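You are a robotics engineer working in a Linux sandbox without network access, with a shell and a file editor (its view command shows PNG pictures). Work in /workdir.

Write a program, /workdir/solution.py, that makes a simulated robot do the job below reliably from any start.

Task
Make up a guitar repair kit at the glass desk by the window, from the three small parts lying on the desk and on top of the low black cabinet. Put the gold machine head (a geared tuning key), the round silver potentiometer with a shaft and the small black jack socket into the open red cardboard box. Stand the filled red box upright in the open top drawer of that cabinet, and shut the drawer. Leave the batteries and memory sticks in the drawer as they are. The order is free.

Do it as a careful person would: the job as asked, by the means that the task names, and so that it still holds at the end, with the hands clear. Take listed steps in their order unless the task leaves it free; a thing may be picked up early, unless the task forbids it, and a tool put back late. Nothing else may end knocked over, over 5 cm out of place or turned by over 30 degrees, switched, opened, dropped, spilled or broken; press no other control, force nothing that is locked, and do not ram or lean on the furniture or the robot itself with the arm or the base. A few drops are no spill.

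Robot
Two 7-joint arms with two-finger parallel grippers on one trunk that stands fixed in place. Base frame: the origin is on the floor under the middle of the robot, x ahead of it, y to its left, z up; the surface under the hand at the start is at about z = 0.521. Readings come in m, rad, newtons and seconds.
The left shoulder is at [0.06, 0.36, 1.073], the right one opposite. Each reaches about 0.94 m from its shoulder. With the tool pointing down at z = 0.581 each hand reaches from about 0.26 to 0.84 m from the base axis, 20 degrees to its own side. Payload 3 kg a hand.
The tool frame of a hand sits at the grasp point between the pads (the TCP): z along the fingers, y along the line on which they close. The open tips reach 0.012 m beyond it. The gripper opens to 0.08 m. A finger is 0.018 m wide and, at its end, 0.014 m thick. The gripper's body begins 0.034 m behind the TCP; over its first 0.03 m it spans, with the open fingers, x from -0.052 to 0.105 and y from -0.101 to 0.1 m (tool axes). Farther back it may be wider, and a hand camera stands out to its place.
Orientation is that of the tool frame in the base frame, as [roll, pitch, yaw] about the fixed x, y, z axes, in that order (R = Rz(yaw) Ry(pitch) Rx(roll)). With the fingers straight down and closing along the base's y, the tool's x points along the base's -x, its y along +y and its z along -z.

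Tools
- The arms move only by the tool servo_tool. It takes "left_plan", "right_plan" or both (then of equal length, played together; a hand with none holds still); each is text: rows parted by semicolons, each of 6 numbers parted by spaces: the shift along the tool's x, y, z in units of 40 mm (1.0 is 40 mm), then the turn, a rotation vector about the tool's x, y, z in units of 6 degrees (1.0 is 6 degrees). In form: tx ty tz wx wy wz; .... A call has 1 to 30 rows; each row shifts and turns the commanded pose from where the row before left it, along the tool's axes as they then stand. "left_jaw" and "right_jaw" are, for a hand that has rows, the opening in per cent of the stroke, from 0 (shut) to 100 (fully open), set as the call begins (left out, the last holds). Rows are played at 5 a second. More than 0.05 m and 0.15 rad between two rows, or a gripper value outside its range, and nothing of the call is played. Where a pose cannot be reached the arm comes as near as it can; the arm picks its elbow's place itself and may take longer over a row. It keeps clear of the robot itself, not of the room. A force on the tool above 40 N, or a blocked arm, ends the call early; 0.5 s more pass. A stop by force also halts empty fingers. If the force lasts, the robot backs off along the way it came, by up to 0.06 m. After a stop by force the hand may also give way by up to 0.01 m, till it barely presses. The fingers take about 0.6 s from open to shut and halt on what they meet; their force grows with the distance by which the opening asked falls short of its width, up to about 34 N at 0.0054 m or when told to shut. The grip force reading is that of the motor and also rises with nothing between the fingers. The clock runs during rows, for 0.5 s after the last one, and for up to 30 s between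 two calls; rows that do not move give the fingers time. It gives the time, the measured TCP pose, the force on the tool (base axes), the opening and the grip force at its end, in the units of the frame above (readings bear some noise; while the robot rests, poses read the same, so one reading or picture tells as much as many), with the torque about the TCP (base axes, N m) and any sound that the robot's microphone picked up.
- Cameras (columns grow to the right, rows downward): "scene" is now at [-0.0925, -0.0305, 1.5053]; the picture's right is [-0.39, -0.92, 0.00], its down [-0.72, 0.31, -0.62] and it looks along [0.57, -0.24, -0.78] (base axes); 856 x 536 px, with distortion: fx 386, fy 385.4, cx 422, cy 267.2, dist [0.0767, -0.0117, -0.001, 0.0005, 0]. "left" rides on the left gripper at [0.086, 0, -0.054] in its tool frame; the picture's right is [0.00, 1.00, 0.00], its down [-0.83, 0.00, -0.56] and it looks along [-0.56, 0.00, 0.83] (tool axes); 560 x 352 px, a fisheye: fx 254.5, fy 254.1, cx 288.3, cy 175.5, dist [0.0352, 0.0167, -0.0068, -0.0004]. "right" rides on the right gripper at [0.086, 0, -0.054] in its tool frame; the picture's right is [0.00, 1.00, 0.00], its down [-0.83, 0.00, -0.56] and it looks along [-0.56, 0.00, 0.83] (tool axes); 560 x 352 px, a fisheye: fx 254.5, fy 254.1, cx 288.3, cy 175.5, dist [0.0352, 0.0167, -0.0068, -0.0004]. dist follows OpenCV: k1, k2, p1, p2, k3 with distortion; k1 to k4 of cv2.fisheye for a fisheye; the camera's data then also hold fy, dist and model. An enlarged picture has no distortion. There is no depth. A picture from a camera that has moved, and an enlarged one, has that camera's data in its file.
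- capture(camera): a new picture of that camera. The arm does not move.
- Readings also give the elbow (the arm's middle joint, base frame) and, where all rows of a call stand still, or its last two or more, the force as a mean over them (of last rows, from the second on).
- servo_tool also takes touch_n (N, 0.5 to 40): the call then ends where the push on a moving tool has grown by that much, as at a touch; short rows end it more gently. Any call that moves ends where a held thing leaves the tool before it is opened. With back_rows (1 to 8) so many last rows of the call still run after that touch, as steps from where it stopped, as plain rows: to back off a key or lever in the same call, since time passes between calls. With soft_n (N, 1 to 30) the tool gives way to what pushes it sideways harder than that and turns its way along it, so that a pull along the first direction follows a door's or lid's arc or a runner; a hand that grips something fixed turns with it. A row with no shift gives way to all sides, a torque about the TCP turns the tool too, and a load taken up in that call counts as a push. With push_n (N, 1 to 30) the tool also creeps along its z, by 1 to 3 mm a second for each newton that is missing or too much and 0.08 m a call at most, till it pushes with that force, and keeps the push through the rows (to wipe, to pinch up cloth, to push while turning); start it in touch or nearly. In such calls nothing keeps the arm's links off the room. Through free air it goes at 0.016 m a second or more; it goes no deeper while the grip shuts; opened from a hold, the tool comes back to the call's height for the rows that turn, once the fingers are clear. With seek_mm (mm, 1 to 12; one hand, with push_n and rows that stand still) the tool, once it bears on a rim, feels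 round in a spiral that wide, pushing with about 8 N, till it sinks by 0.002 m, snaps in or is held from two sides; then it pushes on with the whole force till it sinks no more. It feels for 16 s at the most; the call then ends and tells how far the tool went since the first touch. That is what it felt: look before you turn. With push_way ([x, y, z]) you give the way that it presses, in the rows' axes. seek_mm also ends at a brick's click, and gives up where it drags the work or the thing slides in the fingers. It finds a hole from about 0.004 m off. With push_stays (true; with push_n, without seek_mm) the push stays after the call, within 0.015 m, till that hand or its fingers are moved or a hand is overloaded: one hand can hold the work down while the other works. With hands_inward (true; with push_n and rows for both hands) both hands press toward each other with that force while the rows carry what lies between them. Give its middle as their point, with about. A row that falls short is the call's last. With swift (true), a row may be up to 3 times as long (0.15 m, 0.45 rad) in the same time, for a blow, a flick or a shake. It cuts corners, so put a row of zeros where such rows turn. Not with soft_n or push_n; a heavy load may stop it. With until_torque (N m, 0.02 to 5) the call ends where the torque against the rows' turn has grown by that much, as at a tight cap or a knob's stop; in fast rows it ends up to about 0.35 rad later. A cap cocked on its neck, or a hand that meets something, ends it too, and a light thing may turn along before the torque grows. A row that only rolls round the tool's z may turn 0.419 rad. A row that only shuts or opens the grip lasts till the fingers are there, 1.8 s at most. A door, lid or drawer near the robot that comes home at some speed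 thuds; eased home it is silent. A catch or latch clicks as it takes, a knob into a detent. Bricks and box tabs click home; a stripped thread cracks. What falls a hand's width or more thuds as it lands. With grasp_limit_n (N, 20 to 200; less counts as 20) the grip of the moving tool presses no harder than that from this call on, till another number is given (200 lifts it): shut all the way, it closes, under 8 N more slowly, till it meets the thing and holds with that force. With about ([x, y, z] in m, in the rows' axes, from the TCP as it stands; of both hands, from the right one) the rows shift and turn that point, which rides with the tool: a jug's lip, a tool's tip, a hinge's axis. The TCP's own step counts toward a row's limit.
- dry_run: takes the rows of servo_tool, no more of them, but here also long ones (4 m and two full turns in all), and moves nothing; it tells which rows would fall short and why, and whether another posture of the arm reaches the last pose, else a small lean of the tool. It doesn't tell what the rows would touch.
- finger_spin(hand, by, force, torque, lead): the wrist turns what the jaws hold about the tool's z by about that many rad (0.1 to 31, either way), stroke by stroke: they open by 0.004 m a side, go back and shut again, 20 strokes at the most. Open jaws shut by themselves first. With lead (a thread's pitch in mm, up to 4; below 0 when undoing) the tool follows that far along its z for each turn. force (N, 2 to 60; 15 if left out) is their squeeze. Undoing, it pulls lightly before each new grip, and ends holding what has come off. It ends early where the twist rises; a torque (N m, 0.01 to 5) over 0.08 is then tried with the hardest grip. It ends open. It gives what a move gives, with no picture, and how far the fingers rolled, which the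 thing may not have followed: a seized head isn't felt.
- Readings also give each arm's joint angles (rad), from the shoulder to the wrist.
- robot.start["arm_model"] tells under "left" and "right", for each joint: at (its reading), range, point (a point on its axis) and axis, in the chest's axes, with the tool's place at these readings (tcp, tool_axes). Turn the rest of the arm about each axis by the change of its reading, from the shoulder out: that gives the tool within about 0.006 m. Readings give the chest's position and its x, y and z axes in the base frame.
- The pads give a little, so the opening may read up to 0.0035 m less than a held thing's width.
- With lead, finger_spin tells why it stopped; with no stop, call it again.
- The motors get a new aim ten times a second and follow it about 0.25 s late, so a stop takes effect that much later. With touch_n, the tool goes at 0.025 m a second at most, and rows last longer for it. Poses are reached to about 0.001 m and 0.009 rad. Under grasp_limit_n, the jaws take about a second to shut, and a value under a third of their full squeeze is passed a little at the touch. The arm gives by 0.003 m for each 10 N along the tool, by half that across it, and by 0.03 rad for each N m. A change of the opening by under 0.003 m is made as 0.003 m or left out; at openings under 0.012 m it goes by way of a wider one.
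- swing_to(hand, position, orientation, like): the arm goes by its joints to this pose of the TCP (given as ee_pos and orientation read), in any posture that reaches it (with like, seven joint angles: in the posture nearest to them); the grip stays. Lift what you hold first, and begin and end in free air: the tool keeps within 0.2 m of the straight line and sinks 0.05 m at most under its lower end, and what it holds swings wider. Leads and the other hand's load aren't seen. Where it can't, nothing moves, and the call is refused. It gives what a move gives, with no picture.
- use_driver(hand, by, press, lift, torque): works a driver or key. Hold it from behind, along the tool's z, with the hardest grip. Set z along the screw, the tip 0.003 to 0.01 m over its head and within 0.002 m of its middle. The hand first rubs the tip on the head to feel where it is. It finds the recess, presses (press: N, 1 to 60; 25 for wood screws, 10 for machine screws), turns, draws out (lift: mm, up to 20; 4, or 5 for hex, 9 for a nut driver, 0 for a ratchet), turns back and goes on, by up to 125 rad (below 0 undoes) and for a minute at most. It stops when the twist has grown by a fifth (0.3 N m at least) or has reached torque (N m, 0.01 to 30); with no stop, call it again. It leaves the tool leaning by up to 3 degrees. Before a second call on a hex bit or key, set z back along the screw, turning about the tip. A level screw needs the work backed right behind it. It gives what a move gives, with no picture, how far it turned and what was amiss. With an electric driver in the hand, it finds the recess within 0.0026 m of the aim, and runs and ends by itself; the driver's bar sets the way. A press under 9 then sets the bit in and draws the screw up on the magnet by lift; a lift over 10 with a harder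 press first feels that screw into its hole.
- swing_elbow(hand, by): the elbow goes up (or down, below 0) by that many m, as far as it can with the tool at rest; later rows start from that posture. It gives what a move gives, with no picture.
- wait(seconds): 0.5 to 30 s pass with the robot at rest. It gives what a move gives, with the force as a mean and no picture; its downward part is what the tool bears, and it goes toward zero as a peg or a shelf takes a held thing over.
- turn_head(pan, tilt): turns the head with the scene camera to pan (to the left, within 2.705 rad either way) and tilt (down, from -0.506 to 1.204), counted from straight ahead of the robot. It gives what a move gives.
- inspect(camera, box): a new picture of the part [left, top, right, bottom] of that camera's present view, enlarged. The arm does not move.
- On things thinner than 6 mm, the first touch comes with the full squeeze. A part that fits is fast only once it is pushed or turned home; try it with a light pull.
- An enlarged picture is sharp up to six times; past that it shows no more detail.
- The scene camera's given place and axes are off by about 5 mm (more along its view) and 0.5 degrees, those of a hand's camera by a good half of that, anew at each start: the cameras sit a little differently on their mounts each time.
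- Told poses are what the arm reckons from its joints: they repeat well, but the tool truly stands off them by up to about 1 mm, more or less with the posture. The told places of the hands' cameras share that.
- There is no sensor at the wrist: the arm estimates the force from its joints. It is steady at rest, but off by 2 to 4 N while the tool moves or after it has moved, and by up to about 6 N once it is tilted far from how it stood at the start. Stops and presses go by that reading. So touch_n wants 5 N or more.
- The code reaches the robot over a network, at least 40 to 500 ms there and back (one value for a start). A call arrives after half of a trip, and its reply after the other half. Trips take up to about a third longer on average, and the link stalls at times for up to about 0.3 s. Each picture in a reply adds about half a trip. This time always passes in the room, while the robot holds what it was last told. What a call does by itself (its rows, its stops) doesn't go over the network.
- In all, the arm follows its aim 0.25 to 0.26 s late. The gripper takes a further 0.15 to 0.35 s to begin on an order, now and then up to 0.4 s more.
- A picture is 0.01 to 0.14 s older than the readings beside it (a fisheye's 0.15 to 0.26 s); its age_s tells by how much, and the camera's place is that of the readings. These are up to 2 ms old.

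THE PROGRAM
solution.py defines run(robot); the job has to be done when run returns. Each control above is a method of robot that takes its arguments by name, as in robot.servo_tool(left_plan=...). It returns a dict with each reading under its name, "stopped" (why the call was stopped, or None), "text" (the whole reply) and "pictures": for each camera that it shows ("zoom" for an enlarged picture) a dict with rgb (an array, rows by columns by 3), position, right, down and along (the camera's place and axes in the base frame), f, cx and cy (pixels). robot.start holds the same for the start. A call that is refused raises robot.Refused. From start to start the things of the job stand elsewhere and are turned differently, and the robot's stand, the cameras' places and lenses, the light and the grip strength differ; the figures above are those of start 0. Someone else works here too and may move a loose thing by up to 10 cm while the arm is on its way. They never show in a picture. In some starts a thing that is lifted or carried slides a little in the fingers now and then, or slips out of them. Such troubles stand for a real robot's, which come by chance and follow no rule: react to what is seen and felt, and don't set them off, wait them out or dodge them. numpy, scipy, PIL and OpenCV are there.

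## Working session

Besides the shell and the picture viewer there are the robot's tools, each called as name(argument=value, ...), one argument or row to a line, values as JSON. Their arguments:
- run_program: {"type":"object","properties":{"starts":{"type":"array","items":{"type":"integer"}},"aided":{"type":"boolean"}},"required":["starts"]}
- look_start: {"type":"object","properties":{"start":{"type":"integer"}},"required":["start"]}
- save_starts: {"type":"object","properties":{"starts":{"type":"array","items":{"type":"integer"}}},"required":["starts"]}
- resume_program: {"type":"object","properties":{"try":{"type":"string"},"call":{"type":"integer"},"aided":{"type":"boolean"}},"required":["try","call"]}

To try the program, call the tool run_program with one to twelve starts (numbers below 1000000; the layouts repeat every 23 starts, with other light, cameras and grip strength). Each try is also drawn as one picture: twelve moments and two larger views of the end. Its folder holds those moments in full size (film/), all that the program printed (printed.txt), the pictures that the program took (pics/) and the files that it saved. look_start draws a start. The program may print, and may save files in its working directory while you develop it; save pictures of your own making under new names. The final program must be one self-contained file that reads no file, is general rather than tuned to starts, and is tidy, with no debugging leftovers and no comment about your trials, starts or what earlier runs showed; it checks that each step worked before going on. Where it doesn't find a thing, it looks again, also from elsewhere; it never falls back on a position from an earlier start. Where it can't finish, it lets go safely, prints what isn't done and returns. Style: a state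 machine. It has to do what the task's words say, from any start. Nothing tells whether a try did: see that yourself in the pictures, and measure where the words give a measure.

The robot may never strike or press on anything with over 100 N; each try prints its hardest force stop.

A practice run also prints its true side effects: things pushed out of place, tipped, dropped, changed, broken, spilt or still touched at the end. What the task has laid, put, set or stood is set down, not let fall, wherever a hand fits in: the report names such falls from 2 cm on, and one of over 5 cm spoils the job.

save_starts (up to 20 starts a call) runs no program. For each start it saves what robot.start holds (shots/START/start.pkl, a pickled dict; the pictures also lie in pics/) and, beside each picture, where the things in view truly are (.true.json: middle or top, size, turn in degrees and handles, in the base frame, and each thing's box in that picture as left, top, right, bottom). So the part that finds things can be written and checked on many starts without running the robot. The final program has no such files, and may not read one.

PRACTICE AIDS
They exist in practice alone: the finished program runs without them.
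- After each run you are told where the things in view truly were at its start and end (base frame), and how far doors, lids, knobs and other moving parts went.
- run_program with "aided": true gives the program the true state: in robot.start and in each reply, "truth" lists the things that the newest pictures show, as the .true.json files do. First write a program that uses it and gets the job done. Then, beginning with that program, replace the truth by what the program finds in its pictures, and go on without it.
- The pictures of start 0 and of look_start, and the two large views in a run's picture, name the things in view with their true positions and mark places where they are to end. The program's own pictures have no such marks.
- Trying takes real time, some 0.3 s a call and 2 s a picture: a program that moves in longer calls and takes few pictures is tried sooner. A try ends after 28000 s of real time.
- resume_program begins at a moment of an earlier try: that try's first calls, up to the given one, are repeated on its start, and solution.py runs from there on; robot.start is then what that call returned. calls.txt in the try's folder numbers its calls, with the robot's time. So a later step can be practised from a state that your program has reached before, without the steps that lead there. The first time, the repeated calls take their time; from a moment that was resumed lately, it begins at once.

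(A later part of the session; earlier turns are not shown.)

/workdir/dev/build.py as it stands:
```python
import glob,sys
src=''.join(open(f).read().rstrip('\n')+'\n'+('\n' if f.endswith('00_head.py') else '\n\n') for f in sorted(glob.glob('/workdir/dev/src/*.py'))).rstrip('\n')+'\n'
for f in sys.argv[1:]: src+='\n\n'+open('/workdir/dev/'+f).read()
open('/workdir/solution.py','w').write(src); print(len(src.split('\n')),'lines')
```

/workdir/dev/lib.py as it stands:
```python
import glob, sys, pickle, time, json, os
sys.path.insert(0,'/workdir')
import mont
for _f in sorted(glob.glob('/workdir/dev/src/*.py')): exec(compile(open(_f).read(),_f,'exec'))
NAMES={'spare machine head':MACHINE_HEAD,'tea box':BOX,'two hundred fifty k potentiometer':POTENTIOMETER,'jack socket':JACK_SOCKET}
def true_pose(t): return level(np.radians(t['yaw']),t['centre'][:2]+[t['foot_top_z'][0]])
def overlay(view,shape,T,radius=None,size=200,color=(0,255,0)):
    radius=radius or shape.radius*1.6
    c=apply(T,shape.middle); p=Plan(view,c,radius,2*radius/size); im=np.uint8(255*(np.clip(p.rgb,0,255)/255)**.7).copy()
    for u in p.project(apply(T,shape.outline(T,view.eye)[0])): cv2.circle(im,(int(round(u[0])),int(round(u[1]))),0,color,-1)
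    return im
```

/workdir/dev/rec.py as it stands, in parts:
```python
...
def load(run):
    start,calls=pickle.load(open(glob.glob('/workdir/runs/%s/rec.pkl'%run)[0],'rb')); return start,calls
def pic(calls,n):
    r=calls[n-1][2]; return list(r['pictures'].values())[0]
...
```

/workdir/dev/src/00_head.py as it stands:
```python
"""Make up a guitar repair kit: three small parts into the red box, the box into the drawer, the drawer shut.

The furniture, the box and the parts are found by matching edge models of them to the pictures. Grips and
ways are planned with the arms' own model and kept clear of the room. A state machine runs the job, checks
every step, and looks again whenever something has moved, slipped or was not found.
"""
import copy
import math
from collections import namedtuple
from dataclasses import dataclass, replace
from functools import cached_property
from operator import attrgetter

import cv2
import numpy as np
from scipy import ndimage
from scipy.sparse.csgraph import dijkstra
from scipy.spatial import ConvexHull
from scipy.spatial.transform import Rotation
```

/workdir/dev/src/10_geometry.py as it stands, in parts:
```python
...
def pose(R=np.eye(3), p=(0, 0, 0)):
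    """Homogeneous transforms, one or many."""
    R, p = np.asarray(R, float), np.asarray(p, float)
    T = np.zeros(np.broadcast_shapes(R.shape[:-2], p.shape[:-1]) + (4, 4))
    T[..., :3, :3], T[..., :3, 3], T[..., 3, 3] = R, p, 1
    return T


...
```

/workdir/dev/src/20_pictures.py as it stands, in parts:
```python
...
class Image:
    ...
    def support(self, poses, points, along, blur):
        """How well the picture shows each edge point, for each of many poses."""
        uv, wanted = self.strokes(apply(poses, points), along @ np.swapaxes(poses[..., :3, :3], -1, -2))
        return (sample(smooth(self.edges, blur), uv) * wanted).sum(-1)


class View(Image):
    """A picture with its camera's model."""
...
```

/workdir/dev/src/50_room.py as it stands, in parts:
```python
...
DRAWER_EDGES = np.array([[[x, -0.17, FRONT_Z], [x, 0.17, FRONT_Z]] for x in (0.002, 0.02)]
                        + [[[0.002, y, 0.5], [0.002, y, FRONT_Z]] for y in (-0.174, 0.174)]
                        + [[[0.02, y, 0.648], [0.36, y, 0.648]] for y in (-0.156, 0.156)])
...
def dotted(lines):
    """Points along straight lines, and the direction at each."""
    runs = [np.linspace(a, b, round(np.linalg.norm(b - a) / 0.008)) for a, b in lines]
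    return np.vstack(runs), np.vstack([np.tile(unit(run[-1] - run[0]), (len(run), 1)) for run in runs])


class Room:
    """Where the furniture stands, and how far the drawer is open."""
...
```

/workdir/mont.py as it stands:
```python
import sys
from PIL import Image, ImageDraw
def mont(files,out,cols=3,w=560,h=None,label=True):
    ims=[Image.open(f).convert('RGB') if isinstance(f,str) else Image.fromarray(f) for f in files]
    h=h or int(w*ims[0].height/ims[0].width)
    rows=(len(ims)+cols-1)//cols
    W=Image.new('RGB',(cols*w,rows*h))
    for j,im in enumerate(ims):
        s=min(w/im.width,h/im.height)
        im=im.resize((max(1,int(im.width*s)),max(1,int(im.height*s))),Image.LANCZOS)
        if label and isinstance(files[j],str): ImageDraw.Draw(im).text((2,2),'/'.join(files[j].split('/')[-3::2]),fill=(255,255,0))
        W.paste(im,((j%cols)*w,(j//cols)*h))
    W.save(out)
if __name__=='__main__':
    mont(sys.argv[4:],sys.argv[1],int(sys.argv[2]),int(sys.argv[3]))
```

```bash
cd /workdir; python dev/build.py; cat runs/016_start23/dev.txt; cat runs/016_start23/printed.txt
```

```text
1712 lines
#0 t=0 survey  
#0 t=6 search  
    #9 match jack so 0.36 span 0.028 v1 r1 [0.757 0.099 0.758] up 1.00 err [ 1.  9. -0.] 1
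    #9 match potenti 0.21 span 0.028 v1 r1 [0.621 0.288 0.765] up 1.00 err [ 1.  8. -0.] 0
    #16 match red box 0.28 span 0.07 v1 r1 [ 0.705 -0.045  0.789] up 1.00 err [6. 5. 0.] 0
    #17 match machine 0.24 span 0.028 v1 r1 [ 0.771 -0.535  0.708] up 1.00 err [ 4. 11. -0.] 0
#17 t=43 pick_part left jack socket
    #25 match jack so 0.29 span 0.03 v1 r1 [0.754 0.091 0.758] up 1.00 err [-2.  1. -0.] 1
      truth jack soc [0.663, 0.094, 0.758] -68.0 0 
    #29 take left jack so [0.754 0.091 0.766] sweep 0 tilt 0.00 bite 5.6 width 33.6 got 56.0 short -0.055
   SETBACK the fingers missed the jack socket
#29 t=63 recover  
#31 t=65 search  
    #35 match jack so 0.24 span 0.028 v1 r1 [0.661 0.096 0.758] up 1.00 err [-2.  2. -0.] 1
#35 t=71 pick_part left jack socket
    #39 match jack so 0.29 span 0.03 v1 r1 [0.662 0.096 0.758] up 1.00 err [-1.  2. -0.] 0
    #42 take left jack so [0.662 0.096 0.766] sweep 0 tilt 0.00 bite 5.6 width 33.6 got 34.1 short -0.141
#42 t=84 put_part  
      truth jack soc [0.662, 0.094, 0.772] -68.0 0 
      truth jack soc [0.641, 0.102, 0.843] -70.0 26 
      truth jack soc [0.617, 0.155, 0.76] 122.0 89 
   SETBACK the jack socket slipped from the fingers
#46 t=89 recover  
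#46 t=89 search  
    #50 match jack so 0.25 span 0.028 v1 r6 [0.614 0.159 0.759] up 0.00 err [-3.  2.  0.] -59
#50 t=98 pick_part left jack socket
    #64 match jack so 0.11 span 0.03 v3 r6 [0.617 0.16  0.758] up -1.00 err [ 0.  3. -1.] -57
    #68 match jack so 0.11 span 0.03 v1 r1 [0.617 0.169 0.758] up -1.00 err [ 0. 12. -1.] 32
    #72 take left jack so [0.617 0.16  0.766] sweep 0 tilt 0.00 bite 7.0 width 31.6 got 31.4 short -0.205
#72 t=142 put_part  
      truth jack soc [0.616, 0.158, 0.774] -11.0 90 
      truth jack soc [0.698, -0.052, 0.865] 19.0 90 
    #76 match red box 0.34 span 0.04 v1 r1 [ 0.698 -0.051  0.789] up 1.00 err [-1. -1.  0.] 0
      truth jack soc [0.689, -0.057, 0.866] 121.0 90 
      truth jack soc [0.689, -0.057, 0.791] -49.0 90 
      truth jack soc [0.689, -0.057, 0.762] -157.0 90 
    #82 match red box 0.35 span 0.04 v1 r1 [ 0.698 -0.051  0.789] up 1.00 err [-1. -1.  0.] 0
#82 t=161 pick_part left potentiometer
    #88 match potenti 0.27 span 0.03 v1 r1 [0.62  0.283 0.765] up 1.00 err [ 0.  3. -0.] -2
    #91 take left potenti [0.618 0.284 0.782] sweep 0 tilt 0.00 bite 5.6 width 5.3 got 5.0 short -0.237
#91 t=175 put_part  
      truth two hund [0.619, 0.28, 0.779] 66.0 0 
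      truth two hund [0.594, 0.279, 0.85] 68.0 26 
      truth two hund [0.539, 0.28, 0.761] 139.0 90 
   SETBACK the potentiometer slipped from the fingers
#95 t=180 recover  
#95 t=180 search  
    #99 match potenti 0.20 span 0.028 v1 r17 [0.54  0.283 0.761] up 0.00 err [1. 3. 0.] 0
#99 t=189 pick_part left potentiometer
    #113 match potenti 0.18 span 0.03 v3 r17 [0.54  0.279 0.763] up 0.00 err [ 1. -1.  2.] 1
    #117 match potenti 0.19 span 0.03 v1 r1 [0.536 0.281 0.763] up 0.00 err [-3.  1.  2.] 0
    #120 take left potenti [0.537 0.28  0.766] sweep 0 tilt 0.00 bite 7.0 width 29.1 got 29.3 short -0.311
#120 t=244 put_part  
      truth two hund [0.538, 0.279, 0.775] 135.0 91 
      truth two hund [0.708, -0.046, 0.865] -88.0 91 
    #124 match red box 0.19 span 0.04 v1 r1 [ 0.698 -0.052  0.789] up 1.00 err [-1. -2.  0.] 1
   #125 servo_tool None ['left hand out of reach, approached as far as the arm can: row 3 (row 3: joint 7 at its end (1 is at '] [0.7074, -0.0474, 0.8711] 0.0293
      truth two hund [0.705, -0.048, 0.852] -73.0 91 
   #126 servo_tool None ['left hand out of reach, approached as far as the arm can: row 4 (row 4: joint 7 at its end (1 is at '] [0.7059, -0.0493, 0.8567] 0.0293
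   #127 servo_tool None ['left hand out of reach, approached as far as the arm can: row 1 (row 1: joint 7 at its end (1 is at '] [0.7057, -0.0496, 0.8579] 0.0293
   SETBACK the left hand was held up with the potentiometer
#127 t=264 recover  
   #128 servo_tool None ['left hand out of reach, approached as far as the arm can: row 1 (row 1: joint 7 at its end (1 is at '] [0.7059, -0.0483, 0.8589] 0.0293
      truth two hund [0.539, 0.279, 0.775] 135.0 91 
      truth two hund [0.539, 0.28, 0.761] 135.0 91 
   #130 servo_tool stopped in row 7 (left hand): the force on the tool changed by as much as was asked; the c [] [0.5375, 0.2806, 0.7656] 0.0293
#132 t=277 pick_part left potentiometer
    #141 match potenti 0.17 span 0.03 v1 r1 [0.535 0.281 0.763] up 0.00 err [-2.  1.  2.] -2
    #142 match potenti 0.20 span 0.028 v1 r1 [0.534 0.281 0.763] up 0.00 err [-3.  1.  2.] -2
    #145 take left potenti [0.536 0.28  0.766] sweep 0 tilt 0.00 bite 7.0 width 29.1 got 29.4 short -0.312
#145 t=300 put_part  
      truth two hund [0.538, 0.279, 0.775] 138.0 90 
      truth two hund [0.706, -0.047, 0.866] -82.0 90 
    #149 match red box 0.18 span 0.04 v1 r1 [ 0.699 -0.052  0.789] up 1.00 err [-0. -2.  0.] 1
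   #150 servo_tool None ['left hand out of reach, approached as far as the arm can: row 3 (row 3: joint 7 at its end (1 is at '] [0.7081, -0.0475, 0.8719] 0.0294
      truth two hund [0.706, -0.046, 0.848] -69.0 90 
   #151 servo_tool None ['left hand out of reach, approached as far as the arm can: row 5 (row 5: joint 7 at its end (1 is at '] [0.7068, -0.0482, 0.8527] 0.0294
   #152 servo_tool None ['left hand out of reach, approached as far as the arm can: row 1 (row 1: joint 7 at its end (1 is at '] [0.707, -0.0484, 0.8543] 0.0294
   SETBACK the left hand was held up with the potentiometer
#152 t=324 recover  
   #153 servo_tool None ['left hand out of reach, approached as far as the arm can: row 1 (row 1: joint 7 at its end (1 is at '] [0.7065, -0.047, 0.8557] 0.0294
      truth two hund [0.536, 0.279, 0.776] 138.0 90 
      truth two hund [0.536, 0.278, 0.761] 137.0 90 
   #155 servo_tool stopped in row 7 (left hand): the force on the tool changed by as much as was asked; the c [] [0.5343, 0.2797, 0.766] 0.0294
#157 t=339 pick_part left potentiometer
    #166 match potenti 0.17 span 0.03 v1 r1 [0.533 0.28  0.763] up 0.00 err [-3.  2.  2.] -2
    #167 match potenti 0.19 span 0.028 v1 r1 [0.533 0.28  0.763] up 0.00 err [-3.  2.  2.] -2
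    #170 take left potenti [0.534 0.279 0.766] sweep 0 tilt 0.00 bite 7.0 width 29.1 got 29.4 short -0.314
#170 t=361 put_part  
      truth two hund [0.535, 0.277, 0.775] 134.0 91 
      truth two hund [0.707, -0.046, 0.868] -85.0 91 
    #174 match red box 0.20 span 0.04 v1 r1 [ 0.698 -0.052  0.789] up 1.00 err [-1. -2.  0.] 1
   #175 servo_tool None ['left hand out of reach, approached as far as the arm can: row 3 (row 3: joint 7 at its end (1 is at '] [0.7066, -0.0478, 0.873] 0.0293
      truth two hund [0.705, -0.047, 0.849] -73.0 91 
   #176 servo_tool None ['left hand out of reach, approached as far as the arm can: row 5 (row 5: joint 7 at its end (1 is at '] [0.7059, -0.049, 0.8547] 0.0293
   #177 servo_tool None ['left hand out of reach, approached as far as the arm can: row 1 (row 1: joint 7 at its end (1 is at '] [0.7049, -0.0486, 0.8561] 0.0293
   SETBACK the left hand was held up with the potentiometer
#177 t=379 recover  
   #178 servo_tool None ['left hand out of reach, approached as far as the arm can: row 1 (row 1: joint 7 at its end (1 is at '] [0.7049, -0.0476, 0.8574] 0.0293
      truth two hund [0.535, 0.276, 0.774] 133.0 91 
      truth two hund [0.535, 0.276, 0.761] 133.0 91 
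   #180 servo_tool stopped in row 6 (left hand): the force on the tool changed by as much as was asked; the c [] [0.533, 0.2768, 0.7661] 0.0293
#182 t=392 pick_part left potentiometer
    #192 match potenti 0.20 span 0.03 v1 r1 [0.536 0.277 0.763] up 0.00 err [1. 2. 2.] 0
    #196 match potenti 0.16 span 0.03 v1 r1 [0.532 0.277 0.763] up 0.00 err [-3.  2.  2.] -2
    #197 match potenti 0.21 span 0.028 v1 r1 [0.532 0.276 0.763] up 0.00 err [-3.  1.  2.] -2
    #197 match potenti 0.14 span 0.028 v1 r1 [0.68  0.23  0.763] up 0.00 err [145. -45.   2.] 15
    #200 take left potenti [0.533 0.275 0.766] sweep 0 tilt 0.00 bite 7.0 width 29.1 got 29.3 short -0.314
#200 t=421 put_part  
      truth two hund [0.534, 0.274, 0.774] 136.0 90 
      truth two hund [0.707, -0.047, 0.867] -83.0 90 
    #204 match red box 0.19 span 0.04 v1 r1 [ 0.698 -0.052  0.789] up 1.00 err [-1. -2.  0.] 1
   #205 servo_tool None ['left hand out of reach, approached as far as the arm can: row 3 (row 3: joint 7 at its end (1 is at '] [0.7075, -0.0482, 0.8723] 0.0293
      truth two hund [0.706, -0.048, 0.857] -69.0 90 
   #206 servo_tool None ['left hand out of reach, approached as far as the arm can: row 3 (row 3: joint 7 at its end (1 is at '] [0.7064, -0.049, 0.8624] 0.0293
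   #207 servo_tool None ['left hand out of reach, approached as far as the arm can: row 1 (row 1: joint 7 at its end (1 is at '] [0.7064, -0.049, 0.8625] 0.0293
      truth two hund [0.706, -0.049, 0.863] -160.0 90 
      truth two hund [0.704, -0.051, 0.867] 114.0 90 
    #211 match red box 0.36 span 0.04 v1 r1 [ 0.698 -0.051  0.789] up 1.00 err [-1. -1.  0.] 0
      truth two hund [0.702, -0.05, 0.793] 111.0 90 
      truth two hund [0.72, -0.04, 0.768] 37.0 157 
      truth two hund [0.73, -0.026, 0.765] -41.0 90 
    #217 match red box 0.36 span 0.04 v1 r1 [ 0.697 -0.051  0.789] up 1.00 err [-2. -1.  0.] 0
#217 t=469 pick_part right machine head
    #233 match machine 0.29 span 0.03 v1 r1 [ 0.768 -0.542  0.708] up 1.00 err [ 1.  4. -0.] 1
    #236 take right machine [ 0.756 -0.542  0.726] sweep 0 tilt 0.00 bite 7.0 width 4.8 got 5.2 short -0.072
#236 t=492 put_part  
      truth spare ma [0.768, -0.546, 0.721] 86.0 1 
      truth spare ma [0.754, -0.543, 0.798] 84.0 25 
      truth spare ma [0.777, -0.559, 0.708] 131.0 0 
   SETBACK the machine head slipped from the fingers
#240 t=498 recover  
#240 t=498 search  
    #244 match machine 0.29 span 0.028 v1 r6 [ 0.774 -0.555  0.708] up 1.00 err [-3.  4. -0.] 2
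#244 t=507 pick_part right machine head
    #258 match machine 0.24 span 0.03 v3 r6 [ 0.775 -0.555  0.708] up 1.00 err [-2.  4. -0.] 2
    #262 match machine 0.25 span 0.03 v1 r1 [ 0.779 -0.562  0.708] up 1.00 err [ 2. -3. -0.] 2
    #265 take right machine [ 0.771 -0.57   0.726] sweep 0 tilt 0.00 bite 7.0 width 4.8 got 5.2 short -0.051
#265 t=549 put_part  
      truth spare ma [0.776, -0.559, 0.722] 132.0 0 
      truth spare ma [0.794, -0.267, 0.782] 116.0 0 
      truth spare ma [0.722, -0.036, 0.876] 102.0 0 
    #270 match red box 0.16 span 0.04 v1 r1 [ 0.7   -0.052  0.789] up 1.00 err [ 1. -2.  0.] 1
    #271 match red box 0.16 span 0.07 v1 r1 [ 0.7   -0.052  0.789] up 1.00 err [ 1. -2.  0.] 1
      truth spare ma [0.727, -0.036, 0.874] 102.0 0 
      truth spare ma [0.728, -0.036, 0.791] 102.0 1 
   #273 servo_tool stopped in row 19 (right hand): the force on the tool changed by as much as was asked; the [] [0.7192, -0.0439, 0.8074] 0.0052
      truth spare ma [0.733, -0.048, 0.773] 85.0 29 
    #277 match red box 0.16 span 0.04 v1 r1 [ 0.7   -0.053  0.789] up 1.00 err [ 1. -3.  0.] 1
    #278 match red box 0.17 span 0.07 v1 r1 [ 0.7   -0.053  0.789] up 1.00 err [ 1. -3.  0.] 1
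    #283 match red box 0.35 span 0.04 v1 r1 [ 0.699 -0.05   0.789] up 1.00 err [0. 0. 0.] 0
#283 t=585 stow_box right 
    #287 match red box 0.23 span 0.04 v1 r1 [ 0.698 -0.052  0.789] up 1.00 err [-1. -2.  0.] 0
    #291 take right red box [ 0.698 -0.052  0.798] sweep 0 tilt 0.00 bite 10.0 width 64.0 got 64.5 short -0.095
      truth spare ma [0.733, -0.05, 0.786] 84.0 27 
      truth tea box [0.699, -0.052, 0.802] -157.0 0 
      truth two hund [0.734, -0.024, 0.775] 30.0 115 
      truth jack soc [0.689, -0.059, 0.775] -154.0 90 
      truth spare ma [0.712, -0.203, 0.787] 77.0 27 
      truth tea box [0.678, -0.201, 0.804] -164.0 0 
      truth two hund [0.715, -0.178, 0.776] 24.0 115 
      truth jack soc [0.667, -0.207, 0.777] 169.0 90 
      truth spare ma [0.545, -0.496, 0.58] 61.0 26 
      truth tea box [0.513, -0.484, 0.597] -180.0 2 
      truth two hund [0.555, -0.472, 0.569] 8.0 113 
      truth jack soc [0.501, -0.487, 0.571] 179.0 90 
      truth spare ma [0.545, -0.496, 0.545] 61.0 26 
      truth tea box [0.513, -0.484, 0.562] -180.0 1 
      truth two hund [0.555, -0.472, 0.534] 8.0 114 
      truth jack soc [0.5, -0.487, 0.536] 178.0 90 
   #295 servo_tool stopped in row 14 (right hand): the force on the tool changed by as much as was asked; the [] [0.5111, -0.4843, 0.575] 0.0643
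    #299 match red box 0.21 span 0.04 v1 r1 [ 0.51  -0.485  0.56 ] up 1.00 err [-2. -1.  0.] 1
    drawer 0.268 [ 0.659 -0.483]
#304 t=623 shut_drawer  
      truth spare ma [0.679, -0.496, 0.544] 61.0 27 
      truth tea box [0.646, -0.484, 0.56] -180.0 0 
      truth two hund [0.689, -0.472, 0.532] 7.0 115 
      truth jack soc [0.634, -0.487, 0.533] -179.0 90 
      truth vase cab [0.655, -0.488, 0.563] None None 0.1657
      truth spare ma [0.819, -0.496, 0.544] 61.0 26 
      truth tea box [0.787, -0.484, 0.56] -180.0 0 
      truth two hund [0.83, -0.472, 0.532] 7.0 115 
      truth jack soc [0.775, -0.487, 0.533] -179.0 90 
      truth vase cab [0.795, -0.488, 0.563] None None 0.025
      truth spare ma [0.837, -0.496, 0.544] 61.0 26 
      truth tea box [0.805, -0.484, 0.56] -180.0 0 
      truth two hund [0.848, -0.472, 0.532] 7.0 115 
      truth jack soc [0.793, -0.487, 0.533] -179.0 90 
      truth vase cab [0.813, -0.488, 0.563] None None 0.007
      truth spare ma [0.844, -0.496, 0.544] 61.0 26 
      truth tea box [0.812, -0.484, 0.56] -180.0 0 
      truth two hund [0.855, -0.472, 0.532] 7.0 115 
      truth jack soc [0.8, -0.487, 0.533] -179.0 90 
      truth vase cab [0.82, -0.488, 0.563] None None -0.0
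   #312 servo_tool stopped in row 14 (right hand): the force on the tool changed by as much as was asked; the [] [0.6524, -0.3838, 0.658] 0.0
    drawer 0.054 [ 0.66 -0.49]
   SETBACK the drawer is still about 0.054 m open
#318 t=659 recover  
#318 t=659 shut_drawer  
   #325 servo_tool stopped in row 13 (right hand): the force on the tool changed by as much as was asked; the [] [0.6523, -0.5705, 0.6575] 0.0004
    drawer 0.018 [ 0.667 -0.483]
#332 t=681 finish  
#332 t=681 recover  
t=684
pick_part: the fingers missed the jack socket
put_part: the jack socket slipped from the fingers
put_part: the potentiometer slipped from the fingers
put_part: the left hand was held up with the potentiometer
put_part: the left hand was held up with the potentiometer
put_part: the left hand was held up with the potentiometer
put_part: the machine head slipped from the fingers
shut_drawer: the drawer is still about 0.054 m open
The kit is in the drawer and the drawer is shut.
```

```bash
cd /workdir; cat runs/016_start36/dev.txt; cat runs/016_start36/printed.txt
```

```text
#0 t=0 survey  
#0 t=5 search  
    #8 match potenti 0.34 span 0.028 v1 r1 [0.798 0.231 0.765] up 1.00 err [14.  4. -0.] 1
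    #8 match jack so 0.19 span 0.028 v1 r1 [0.602 0.275 0.758] up 1.00 err [ 9.  4. -0.] 1
    #17 match red box 0.24 span 0.07 v1 r1 [ 0.734 -0.004  0.789] up 1.00 err [12.  2. -0.] 0
    #18 match machine 0.23 span 0.028 v1 r1 [ 0.695 -0.422  0.708] up 1.00 err [12. -6. -0.] 0
#18 t=50 pick_part left jack socket
    #24 match jack so 0.29 span 0.03 v1 r1 [0.591 0.272 0.758] up 1.00 err [-2.  1. -0.] 1
    #27 take left jack so [0.592 0.272 0.766] sweep 0 tilt 0.00 bite 7.0 width 17.4 got 17.4 short -0.256
#27 t=64 put_part  
      truth jack soc [0.593, 0.27, 0.771] -111.0 0 
      truth jack soc [0.576, 0.277, 0.841] -110.0 26 
      truth jack soc [0.606, 0.322, 0.758] 10.0 180 
   SETBACK the jack socket slipped from the fingers
#31 t=69 recover  
#31 t=69 search  
    #36 match jack so 0.22 span 0.028 v1 r6 [0.606 0.319 0.758] up -1.00 err [ 0. -3. -0.] -3
    #36 match jack so 0.22 span 0.028 v1 r6 [0.606 0.319 0.758] up -1.00 err [ 0. -3. -0.] -3
#36 t=81 pick_part left jack socket
    #50 match jack so 0.18 span 0.03 v3 r6 [0.608 0.324 0.758] up -1.00 err [ 2.  2. -0.] 0
    #54 match jack so 0.31 span 0.03 v1 r1 [0.608 0.323 0.758] up -1.00 err [ 2.  1. -0.] -1
    #57 take left jack so [0.608 0.323 0.766] sweep 0 tilt 0.00 bite 7.0 width 31.6 got 31.3 short -0.246
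#57 t=119 put_part  
      truth jack soc [0.606, 0.322, 0.772] 10.0 180 
      truth jack soc [0.73, -0.013, 0.866] -6.0 180 
    #61 match red box 0.32 span 0.04 v1 r1 [ 0.723 -0.007  0.789] up 1.00 err [ 1. -1. -0.] 1
      truth jack soc [0.719, -0.017, 0.865] -6.0 180 
      truth jack soc [0.719, -0.016, 0.79] -5.0 179 
      truth jack soc [0.719, -0.015, 0.761] -5.0 180 
    #67 match red box 0.32 span 0.04 v1 r1 [ 0.722 -0.007  0.789] up 1.00 err [ 0. -1. -0.] 0
#67 t=138 pick_part left potentiometer
    #71 match potenti 0.35 span 0.03 v1 r1 [0.785 0.23  0.765] up 1.00 err [ 1.  3. -0.] -1
    #74 take left potenti [0.782 0.23  0.782] sweep 0 tilt 0.00 bite 5.6 width 5.3 got 5.0 short -0.068
#74 t=152 put_part  
      truth two hund [0.784, 0.227, 0.778] 95.0 0 
      truth two hund [0.767, 0.237, 0.85] 98.0 26 
      truth two hund [0.804, 0.347, 0.762] 171.0 90 
   SETBACK the potentiometer slipped from the fingers
#78 t=156 recover  
#78 t=156 search  
    #82 match potenti 0.20 span 0.028 v1 r17 [0.806 0.35  0.761] up 0.00 err [ 2.  3. -1.] 1
#82 t=178 pick_part left potentiometer
    #98 match potenti 0.19 span 0.03 v3 r17 [0.806 0.345 0.761] up 0.00 err [ 2. -2. -1.] -1
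    #102 match potenti 0.17 span 0.03 v1 r1 [0.805 0.345 0.761] up 0.00 err [ 1. -2. -1.] -4
    #103 match potenti 0.21 span 0.028 v1 r1 [0.805 0.344 0.761] up 0.00 err [ 1. -3. -1.] -1
    #103 match potenti 0.13 span 0.028 v1 r1 [0.893 0.464 0.761] up 0.00 err [ 89. 117.  -1.] 75
    #106 take left potenti [0.804 0.34  0.766] sweep 0 tilt 0.25 bite 6.0 width 28.9 got 28.8 short -0.059
#106 t=239 put_part  
      truth two hund [0.805, 0.346, 0.775] 168.0 90 
      truth two hund [0.731, 0.002, 0.865] 138.0 104 
    #110 match red box 0.33 span 0.04 v1 r1 [ 0.721 -0.008  0.789] up 1.00 err [-1. -2. -0.] 0
      truth two hund [0.73, 0.002, 0.792] 144.0 103 
      truth two hund [0.745, 0.034, 0.765] 31.0 90 
    #116 match red box 0.29 span 0.04 v1 r1 [ 0.721 -0.008  0.789] up 1.00 err [-1. -2. -0.] 0
#116 t=255 pick_part right machine head
    #128 match machine 0.31 span 0.03 v1 r1 [ 0.683 -0.415  0.708] up 1.00 err [-0.  1. -0.] 0
    #131 take right machine [ 0.693 -0.411  0.726] sweep 0 tilt 0.00 bite 7.0 width 4.8 got 5.0 short -0.154
#131 t=274 put_part  
      truth spare ma [0.684, -0.415, 0.722] -70.0 0 
      truth spare ma [0.675, -0.408, 0.78] -76.0 23 
      truth spare ma [0.7, -0.412, 0.708] -100.0 0 
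   SETBACK the machine head slipped from the fingers
#135 t=279 recover  
#135 t=279 search  
    #140 match machine 0.38 span 0.028 v1 r6 [ 0.699 -0.411  0.708] up 1.00 err [-1.  1. -0.] -1
#140 t=289 pick_part right machine head
    #153 match machine 0.31 span 0.03 v3 r6 [ 0.699 -0.412  0.708] up 1.00 err [-1. -0. -0.] -4
    #157 match machine 0.37 span 0.03 v1 r1 [ 0.699 -0.413  0.708] up 1.00 err [-1. -1. -0.] 0
    #160 take right machine [ 0.71  -0.415  0.726] sweep 0 tilt 0.00 bite 7.0 width 4.8 got 4.7 short -0.137
#160 t=325 put_part  
   #161 servo_tool stopped in row 3 (right hand): the held thing left the tool; the commanded pose is now the [] [0.7101, -0.415, 0.7404] 0.0
   SETBACK the machine head slipped from the fingers
#161 t=326 recover  
#163 t=328 search  
    #167 match machine 0.35 span 0.028 v1 r1 [ 0.701 -0.412  0.708] up 1.00 err [-0. -1. -0.] -1
#167 t=333 pick_part right machine head
    #171 match machine 0.34 span 0.03 v1 r1 [ 0.7   -0.411  0.708] up 1.00 err [-1.  0. -0.] -3
    #174 take right machine [ 0.711 -0.415  0.726] sweep 0 tilt 0.00 bite 7.0 width 4.8 got 5.0 short -0.136
#174 t=345 put_part  
      truth spare ma [0.701, -0.41, 0.722] -115.0 0 
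      truth spare ma [0.732, -0.342, 0.708] -107.0 0 
   #176 servo_tool stopped in row 6 (right hand): the held thing left the tool; the commanded pose is now the [] [0.7449, -0.3247, 0.7455] 0.0
   SETBACK the machine head slipped from the fingers
#176 t=349 recover  
#176 t=349 search  
    #180 match machine 0.38 span 0.028 v1 r1 [ 0.731 -0.342  0.708] up 1.00 err [-1. -0. -0.] 0
#180 t=354 pick_part right machine head
    #184 match machine 0.34 span 0.03 v1 r1 [ 0.731 -0.343  0.708] up 1.00 err [-1. -1. -0.] 1
    #187 take right machine [ 0.742 -0.346  0.726] sweep 0 tilt 0.00 bite 7.0 width 4.8 got 5.0 short -0.109
#187 t=366 put_part  
      truth spare ma [0.731, -0.342, 0.723] -107.0 0 
      truth spare ma [0.718, -0.036, 0.861] -20.0 4 
    #191 match red box 0.32 span 0.04 v1 r1 [ 0.722 -0.007  0.789] up 1.00 err [-0. -1. -0.] 1
      truth spare ma [0.719, -0.036, 0.787] -20.0 1 
   #193 servo_tool stopped in row 18 (right hand): the force on the tool changed by as much as was asked; the [] [0.7204, -0.0267, 0.8149] 0.0047
    #197 match red box 0.34 span 0.04 v1 r1 [ 0.722 -0.007  0.789] up 1.00 err [-0. -1. -0.] 1
#197 t=384 stow_box right 
    #202 match red box 0.21 span 0.04 v1 r1 [ 0.722 -0.006  0.789] up 1.00 err [ 0.  0. -0.] 0
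    #206 take right red box [ 0.722 -0.006  0.798] sweep 0 tilt 0.00 bite 10.0 width 64.0 got 64.5 short -0.052
      truth spare ma [0.718, -0.037, 0.8] -20.0 0 
      truth tea box [0.722, -0.007, 0.802] -97.0 0 
      truth two hund [0.745, 0.033, 0.778] 31.0 90 
      truth jack soc [0.719, -0.018, 0.774] -6.0 180 
      truth spare ma [0.699, -0.102, 0.8] -32.0 0 
      truth tea box [0.709, -0.073, 0.802] -109.0 0 
      truth two hund [0.74, -0.039, 0.778] 17.0 90 
      truth jack soc [0.704, -0.083, 0.774] -18.0 180 
      truth spare ma [0.554, -0.325, 0.796] -84.0 0 
      truth tea box [0.583, -0.316, 0.798] -161.0 0 
      truth two hund [0.629, -0.32, 0.773] -34.0 90 
      truth jack soc [0.572, -0.318, 0.77] -71.0 180 
      truth spare ma [0.478, -0.385, 0.594] -103.0 0 
      truth tea box [0.509, -0.385, 0.596] -180.0 0 
      truth two hund [0.551, -0.403, 0.572] -54.0 90 
      truth jack soc [0.497, -0.384, 0.568] -89.0 180 
      truth spare ma [0.478, -0.385, 0.558] -103.0 0 
      truth tea box [0.509, -0.386, 0.56] 180.0 0 
      truth two hund [0.551, -0.405, 0.536] -53.0 90 
      truth jack soc [0.497, -0.384, 0.532] -90.0 180 
   #211 servo_tool stopped in row 14 (right hand): the force on the tool changed by as much as was asked; the [] [0.5097, -0.3868, 0.5739] 0.0642
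    #215 match red box 0.23 span 0.04 v1 r1 [ 0.508 -0.388  0.56 ] up 1.00 err [-1. -2.  0.] 0
    drawer 0.3 [ 0.663 -0.387]
#220 t=420 shut_drawer  
      truth spare ma [0.547, -0.385, 0.558] -103.0 0 
      truth tea box [0.578, -0.386, 0.56] 180.0 0 
      truth two hund [0.62, -0.405, 0.535] -53.0 90 
      truth jack soc [0.566, -0.384, 0.532] -90.0 180 
      truth vase cab [0.589, -0.388, 0.563] None None 0.2311
      truth spare ma [0.652, -0.385, 0.558] -103.0 0 
      truth tea box [0.683, -0.386, 0.56] 180.0 0 
      truth two hund [0.725, -0.405, 0.535] -53.0 90 
      truth jack soc [0.672, -0.384, 0.532] -90.0 180 
      truth vase cab [0.694, -0.388, 0.563] None None 0.1258
      truth spare ma [0.756, -0.385, 0.558] -103.0 0 
      truth tea box [0.787, -0.386, 0.56] 180.0 0 
      truth two hund [0.829, -0.405, 0.535] -53.0 90 
      truth jack soc [0.776, -0.384, 0.532] -90.0 180 
      truth vase cab [0.799, -0.388, 0.563] None None 0.0217
      truth spare ma [0.774, -0.385, 0.558] -103.0 0 
      truth tea box [0.805, -0.386, 0.56] 180.0 0 
      truth two hund [0.847, -0.405, 0.535] -53.0 90 
      truth jack soc [0.794, -0.384, 0.532] -90.0 180 
      truth vase cab [0.817, -0.388, 0.563] None None 0.0035
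      truth spare ma [0.778, -0.385, 0.558] -103.0 0 
      truth tea box [0.809, -0.386, 0.56] 180.0 0 
      truth two hund [0.851, -0.405, 0.535] -53.0 90 
   #230 servo_tool stopped in row 10 (right hand): the force on the tool changed by as much as was asked; the ['heard: thud'] [0.6519, -0.2859, 0.6577] 0.0
    drawer 0.02 [ 0.664 -0.386]
#237 t=455 finish  
#237 t=455 recover  
t=458
put_part: the jack socket slipped from the fingers
put_part: the potentiometer slipped from the fingers
put_part: the machine head slipped from the fingers
put_part: the machine head slipped from the fingers
put_part: the machine head slipped from the fingers
The kit is in the drawer and the drawer is shut.
```

```bash
cd /workdir; grep -H "thud\|drawer 0" runs/015_*/dev.txt runs/011_*/dev.txt| cut -c1-230; cat > dev/t33.py <<'E'
import pickle,numpy as np
s,c=pickle.load(open('/workdir/runs/016_start23/rec.pkl','rb'))
print(s['arm_model']['left']['range'])
for i in range(119,129):
    n,kw,r=c[i]
    print(i+1,n,r.get('left_joint angles'),r.get('left_orientation'))
print(c[124][2]['text'][:600])
E
python dev/t33.py; cat dev/rec.py; cat dev/ed.py
```

```text
runs/015_start33/dev.txt:    drawer 0.268 [ 0.663 -0.387]
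runs/015_start33/dev.txt:   #115 servo_tool stopped in row 11 (right hand): the force on the tool changed by as much as was asked; the ['heard: thud'] [0.6525, -0.2862, 0.6581] 0.0
runs/015_start33/dev.txt:    drawer 0.018 [ 0.664 -0.387]
runs/015_start34/dev.txt:    drawer 0.296 [ 0.764 -0.387]
runs/015_start34/dev.txt:    drawer 0.004 [ 0.767 -0.389]
runs/015_start35/dev.txt:    drawer 0.266 [ 0.66  -0.432]
runs/015_start35/dev.txt:    drawer 0.0 [ 0.663 -0.437]
runs/015_start36/dev.txt:    drawer 0.3 [ 0.663 -0.387]
runs/015_start36/dev.txt:    drawer 0.004 [ 0.663 -0.386]
runs/015_start37/dev.txt:    drawer 0.268 [ 0.712 -0.441]
runs/015_start37/dev.txt:    drawer 0.014 [ 0.71  -0.441]
runs/015_start38/dev.txt:    drawer 0.27 [ 0.667 -0.484]
runs/015_start38/dev.txt:    drawer 0.018 [ 0.668 -0.483]
runs/015_start39/dev.txt:    drawer 0.302 [0.78  0.156]
runs/015_start39/dev.txt:   #176 servo_tool stopped in row 13 (left hand): the force on the tool changed by as much as was asked; the  ['heard: thud'] [0.7018, 0.2202, 0.6566] 0.0
runs/015_start39/dev.txt:    drawer 0.0 [0.783 0.16 ]
runs/015_start40/dev.txt:    drawer 0.268 [ 0.661 -0.389]
runs/015_start40/dev.txt:    drawer 0.0 [ 0.66  -0.391]
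runs/015_start44/dev.txt:    drawer 0.29 [ 0.707 -0.536]
runs/015_start44/dev.txt:   #137 servo_tool stopped in row 15 (right hand): the force on the tool changed by as much as was asked; the ['heard: thud'] [0.702, -0.4366, 0.6582] 0.0
runs/015_start44/dev.txt:    drawer 0.0 [ 0.713 -0.538]
runs/015_start45/dev.txt:    drawer 0.284 [0.532 0.618]
runs/015_start45/dev.txt:   #167 servo_tool stopped in row 10 (left hand): the force on the tool changed by as much as was asked; the  ['heard: thud'] [0.5808, 0.5539, 0.6584] 0.0
runs/015_start45/dev.txt:    drawer 0.0 [0.533 0.622]
runs/011_start16/dev.txt:    drawer 0.318 [0.778 0.164]
runs/011_start16/dev.txt:    drawer 0.0 [0.777 0.161]
runs/011_start18/dev.txt:    drawer 0.268 [ 0.664 -0.384]
runs/011_start18/dev.txt:    drawer 0.298 [ 0.663 -0.387]
runs/011_start18/dev.txt:    drawer 0.02 [ 0.664 -0.385]
runs/011_start19/dev.txt:    drawer 0.302 [ 0.813 -0.236]
runs/011_start19/dev.txt:    drawer 0.304 [ 0.813 -0.236]
runs/011_start19/dev.txt:    drawer 0.02 [ 0.813 -0.233]
runs/011_start20/dev.txt:    drawer 0.274 [ 0.716 -0.437]
runs/011_start20/dev.txt:    drawer 0.02 [ 0.715 -0.429]
runs/011_start5/dev.txt:    drawer 0.284 [ 0.662 -0.489]
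runs/011_start5/dev.txt:    drawer 0.018 [ 0.662 -0.484]
runs/011_start7/dev.txt:    drawer 0.3 [ 0.764 -0.388]
runs/011_start7/dev.txt:   #181 servo_tool stopped in row 8 (right hand): the force on the tool changed by as much as was asked; the  ['heard: thud'] [0.7521, -0.287, 0.6587] 0.0
runs/011_start7/dev.txt:    drawer 0.006 [ 0.764 -0.385]
[[-2.86234, 2.86234], [-1.72788, 1.72788], [-2.86234, 2.86234], [0.10472, 3.03687], [-2.86234, 2.86234], [-0.57596, 3.12414], [-3.64774, 2.07694]]
120 servo_tool [0.138, 0.456, 0.023, 2.416, -0.033, 0.271, -0.508] [-3.14, 0.0, 2.444]
121 servo_tool [0.168, 0.415, -0.002, 2.426, 0.003, 0.3, -0.536] [3.141, 0.0, 2.444]
122 servo_tool [0.878, 1.005, -0.51, 1.14, 0.471, 1.11, 2.072] [-3.138, 0.005, -1.431]
123 wait [0.878, 1.005, -0.51, 1.14, 0.471, 1.11, 2.073] [-3.138, 0.005, -1.43]
124 capture None None
125 servo_tool [1.196, 1.459, -1.417, 1.077, 1.396, 1.492, 2.075] [3.14, 0.003, -1.201]
126 servo_tool [1.21, 1.545, -1.506, 1.084, 1.522, 1.527, 2.068] [3.138, -0.004, -1.201]
127 servo_tool [1.211, 1.564, -1.539, 1.084, 1.553, 1.546, 2.068] [3.138, -0.004, -1.201]
128 servo_tool [1.213, 1.56, -1.538, 1.087, 1.552, 1.546, 2.075] [3.138, -0.003, -1.192]
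129 servo_tool [1.545, 1.335, -1.29, 2.292, 1.571, 1.208, -1.41] [-3.14, -0.004, 2.445]
clock: 267.4
left_ee_pos: [0.7074, -0.0474, 0.8711]
left_orientation: [3.14, 0.003, -1.201]
left_contact_force: [-0.9, -0.5, 0.8]
left_torque: [0.0, -0.06, -0.09]
left_grip_width: 0.0293
left_grip_force: 30.2
left_joint angles: [1.196, 1.459, -1.417, 1.077, 1.396, 1.492, 2.075]
left_elbow: [0.2509, 0.0961, 1.096]
left hand out of reach, approached as far as the arm can: row 3 (row 3: joint 7 at its end (1 is at the shoulder); short by 0.0 m and 0.052 rad)
right_ee_pos: [0.3039, -0.6511, 1.1029]
right_orientation: [3.142, -0.002, 2.271]
right_contact_force: [1.6, 0.2, 2.5]
right_torque: [0.12, 
from lib import *
def load(run):
    start,calls=pickle.load(open(glob.glob('/workdir/runs/%s/rec.pkl'%run)[0],'rb')); return start,calls
def pic(calls,n):
    r=calls[n-1][2]; return list(r['pictures'].values())[0]
def truth_at(start,calls,n,name):
    t=None
    for r in [start]+[c[2] for c in calls[:n]]:
        if isinstance(r,dict):
            for x in r.get('truth') or []:
                if x['name']==name: t=x
    return t
if __name__=='__main__':
    ims=[]
    for a in sys.argv[3:]:
        run,ns=a.split(':'); s,c=load(run)
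        ims+=[np.uint8(255*(pic(c,int(n))['rgb']/255)**.8) for n in ns.split(',')]
    mont.mont(ims,'/workdir/pics/m.png',int(sys.argv[1]),int(sys.argv[2]),int(int(sys.argv[2])*.63))
def sub(f,a,b):
    s=open('/workdir/dev/src/'+f).read(); assert s.count(a)==1,(f,a[:60],s.count(a)); open('/workdir/dev/src/'+f,'w').write(s.replace(a,b))
def put(f,name,new,indent=''):
    """replace a function or method by name"""
    import re
    s=open('/workdir/dev/src/'+f).read(); L=s.split('\n')
    i=[k for k,l in enumerate(L) if l.startswith(indent+'def '+name+'(')]; assert len(i)==1,(name,i); i=i[0]; j=i+1
    while j<len(L) and (not L[j].strip() or L[j].startswith(indent+' ')): j+=1
    while not L[j-1].strip(): j-=1
    if not new.strip():
        while j<len(L) and not L[j].strip(): j+=1
    L[i:j]=new.strip('\n').split('\n') if new.strip() else []
    open('/workdir/dev/src/'+f,'w').write('\n'.join(L))
def meth(f,name,new): put(f,name,new,'    ')
```

```bash
cd /workdir/dev; export OMP_NUM_THREADS=1 OPENBLAS_NUM_THREADS=1; python - <<'E'
import pickle
s,c=pickle.load(open('/workdir/runs/016_start23/rec.pkl','rb'))
print([(i+1,x[0]) for i,x in enumerate(c) if i>300])
E
python rec.py 2 700 016_start23:304,318,332 016_start36:237; cat lib.py | head -40; cat simall.sh
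```

```text
[(302, 'swing_to'), (303, 'wait'), (304, 'capture'), (305, 'servo_tool'), (306, 'swing_to'), (307, 'swing_to'), (308, 'servo_tool'), (309, 'servo_tool'), (310, 'servo_tool'), (311, 'servo_tool'), (312, 'servo_tool'), (313, 'servo_tool'), (314, 'servo_tool'), (315, 'servo_tool'), (316, 'swing_to'), (317, 'wait'), (318, 'capture'), (319, 'servo_tool'), (320, 'swing_to'), (321, 'swing_to'), (322, 'servo_tool'), (323, 'servo_tool'), (324, 'servo_tool'), (325, 'servo_tool'), (326, 'servo_tool'), (327, 'servo_tool'), (328, 'servo_tool'), (329, 'swing_to'), (330, 'swing_to'), (331, 'wait'), (332, 'capture'), (333, 'swing_to'), (334, 'swing_to'), (335, 'swing_to')]
import glob, sys, pickle, time, json, os
sys.path.insert(0,'/workdir')
import mont
for _f in sorted(glob.glob('/workdir/dev/src/*.py')): exec(compile(open(_f).read(),_f,'exec'))
NAMES={'spare machine head':MACHINE_HEAD,'tea box':BOX,'two hundred fifty k potentiometer':POTENTIOMETER,'jack socket':JACK_SOCKET}
def true_pose(t): return level(np.radians(t['yaw']),t['centre'][:2]+[t['foot_top_z'][0]])
def overlay(view,shape,T,radius=None,size=200,color=(0,255,0)):
    radius=radius or shape.radius*1.6
    c=apply(T,shape.middle); p=Plan(view,c,radius,2*radius/size); im=np.uint8(255*(np.clip(p.rgb,0,255)/255)**.7).copy()
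    for u in p.project(apply(T,shape.outline(T,view.eye)[0])): cv2.circle(im,(int(round(u[0])),int(round(u[1]))),0,color,-1)
    return im
export OMP_NUM_THREADS=1 OPENBLAS_NUM_THREADS=1
python sim.py $1 $(seq $2 2 $3) > o0.txt 2>&1 & python sim.py $1 $(seq $(($2+1)) 2 $3) > o1.txt 2>&1; wait; sort -n o0.txt o1.txt > o.txt
```

View /workdir/pics/m.png

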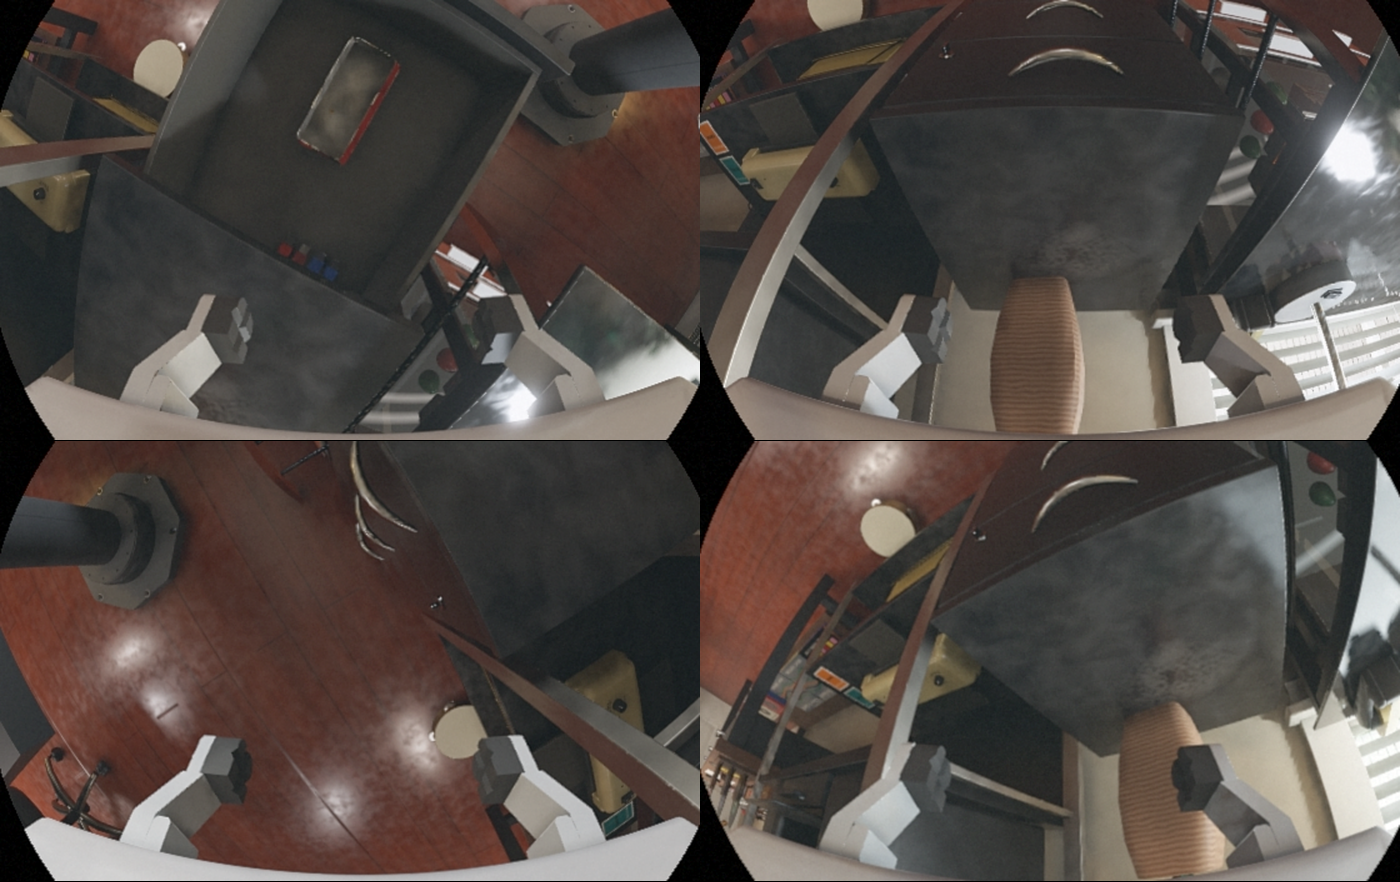

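```bash
cd /workdir/dev; export OMP_NUM_THREADS=1 OPENBLAS_NUM_THREADS=1; cat > t34.py <<'E'
from rec import *
import re
for d in sorted(glob.glob('/workdir/runs/01[156]_*')):
    run=os.path.basename(d); s,c=load(run); snaps=pickle.load(open(d+'/snaps.pkl','rb'))
    sh=[i for i,x in enumerate(snaps) if x[1]=='shut_drawer']
    for i in sh:
        n0,n1=snaps[i][0],snaps[i+1][0]
        room=Room.__new__(Room); vars(room).update(snaps[i+1][2])
        out=[]
        for n in (n0,n1):
            while c[n-1][0]!='capture': n-=1
            v=View(pic(c,n))
            points, along = dotted(DRAWER_EDGES)
            op = np.arange(0, 0.36, 0.002)[:, None]
            poses = room.frame @ pose(p=op * [-1, 0, 0])
            sup = v.support(poses, points, along, 0.8) - 0.04
            sc=(sup * (points[:, 0] - op < 0.003)).sum(1); op=op[:,0]
            b=sc.argmax(); far=np.abs(op-op[b])>0.03
            out.append('best %.3f %.1f  other %.3f %.1f  shut %.1f'%(op[b],sc[b],op[far][sc[far].argmax()],sc[far].max(),sc[op<0.025].max()))
        print(run,*out,sep=' | ')
E
python t34.py
```

```text
011_start16 | best 0.292 47.5  other 0.358 31.3  shut -1.3 | best 0.000 12.2  other 0.032 2.1  shut 12.2
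011_start18 | best 0.300 15.5  other 0.266 9.7  shut -1.0 | best 0.020 10.1  other 0.054 4.2  shut 10.1
011_start19 | best 0.304 12.3  other 0.342 1.5  shut -0.2 | best 0.020 12.2  other 0.050 5.8  shut 12.2
011_start20 | best 0.296 31.6  other 0.350 9.8  shut 3.4 | best 0.020 17.7  other 0.056 9.0  shut 17.7
011_start5 | best 0.302 21.4  other 0.000 9.1  shut 9.1 | best 0.018 14.7  other 0.052 7.9  shut 14.7
011_start7 | best 0.290 28.2  other 0.334 13.4  shut 2.5 | best 0.006 9.9  other 0.056 5.8  shut 9.9
015_start33 | best 0.270 15.0  other 0.302 6.9  shut 1.6 | best 0.018 11.9  other 0.052 6.8  shut 11.9
015_start34 | best 0.300 23.4  other 0.266 11.4  shut 1.2 | best 0.004 8.6  other 0.056 3.6  shut 8.6
015_start35 | best 0.000 4.6  other 0.270 3.4  shut 4.6 | best 0.000 12.6  other 0.054 8.6  shut 12.6
015_start36 | best 0.270 7.0  other 0.302 4.3  shut -0.6 | best 0.004 10.5  other 0.052 6.3  shut 10.5
015_start37 | best 0.266 12.7  other 0.298 9.6  shut 0.8 | best 0.014 11.0  other 0.056 6.6  shut 11.0
015_start38 | best 0.272 12.1  other 0.304 9.5  shut 2.3 | best 0.018 20.1  other 0.054 7.5  shut 20.1
015_start39 | best 0.308 51.5  other 0.338 21.6  shut 0.3 | best 0.000 10.9  other 0.096 3.2  shut 10.9
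015_start40 | best 0.280 15.0  other 0.246 8.5  shut -1.5 | best 0.000 16.0  other 0.056 9.1  shut 16.0
015_start44 | best 0.300 21.5  other 0.000 3.4  shut 3.4 | best 0.000 17.2  other 0.054 10.0  shut 17.2
015_start45 | best 0.304 8.7  other 0.020 6.8  shut 6.8 | best 0.000 11.9  other 0.098 7.0  shut 11.9
016_start23 | best 0.268 13.0  other 0.300 11.8  shut 1.2 | best 0.054 12.0  other 0.000 9.8  shut 9.8
016_start23 | best 0.024 14.5  other 0.060 7.7  shut 14.5 | best 0.018 9.7  other 0.116 2.0  shut 9.7
016_start27 | best 0.302 40.1  other 0.270 21.7  shut 0.2 | best 0.018 16.2  other 0.052 8.4  shut 16.2
016_start36 | best 0.270 7.5  other 0.302 5.0  shut 0.5 | best 0.020 12.8  other 0.054 6.5  shut 12.8
016_start41 | best 0.304 20.2  other 0.272 19.8  shut -1.1 | best 0.002 19.4  other 0.056 8.3  shut 19.4
```

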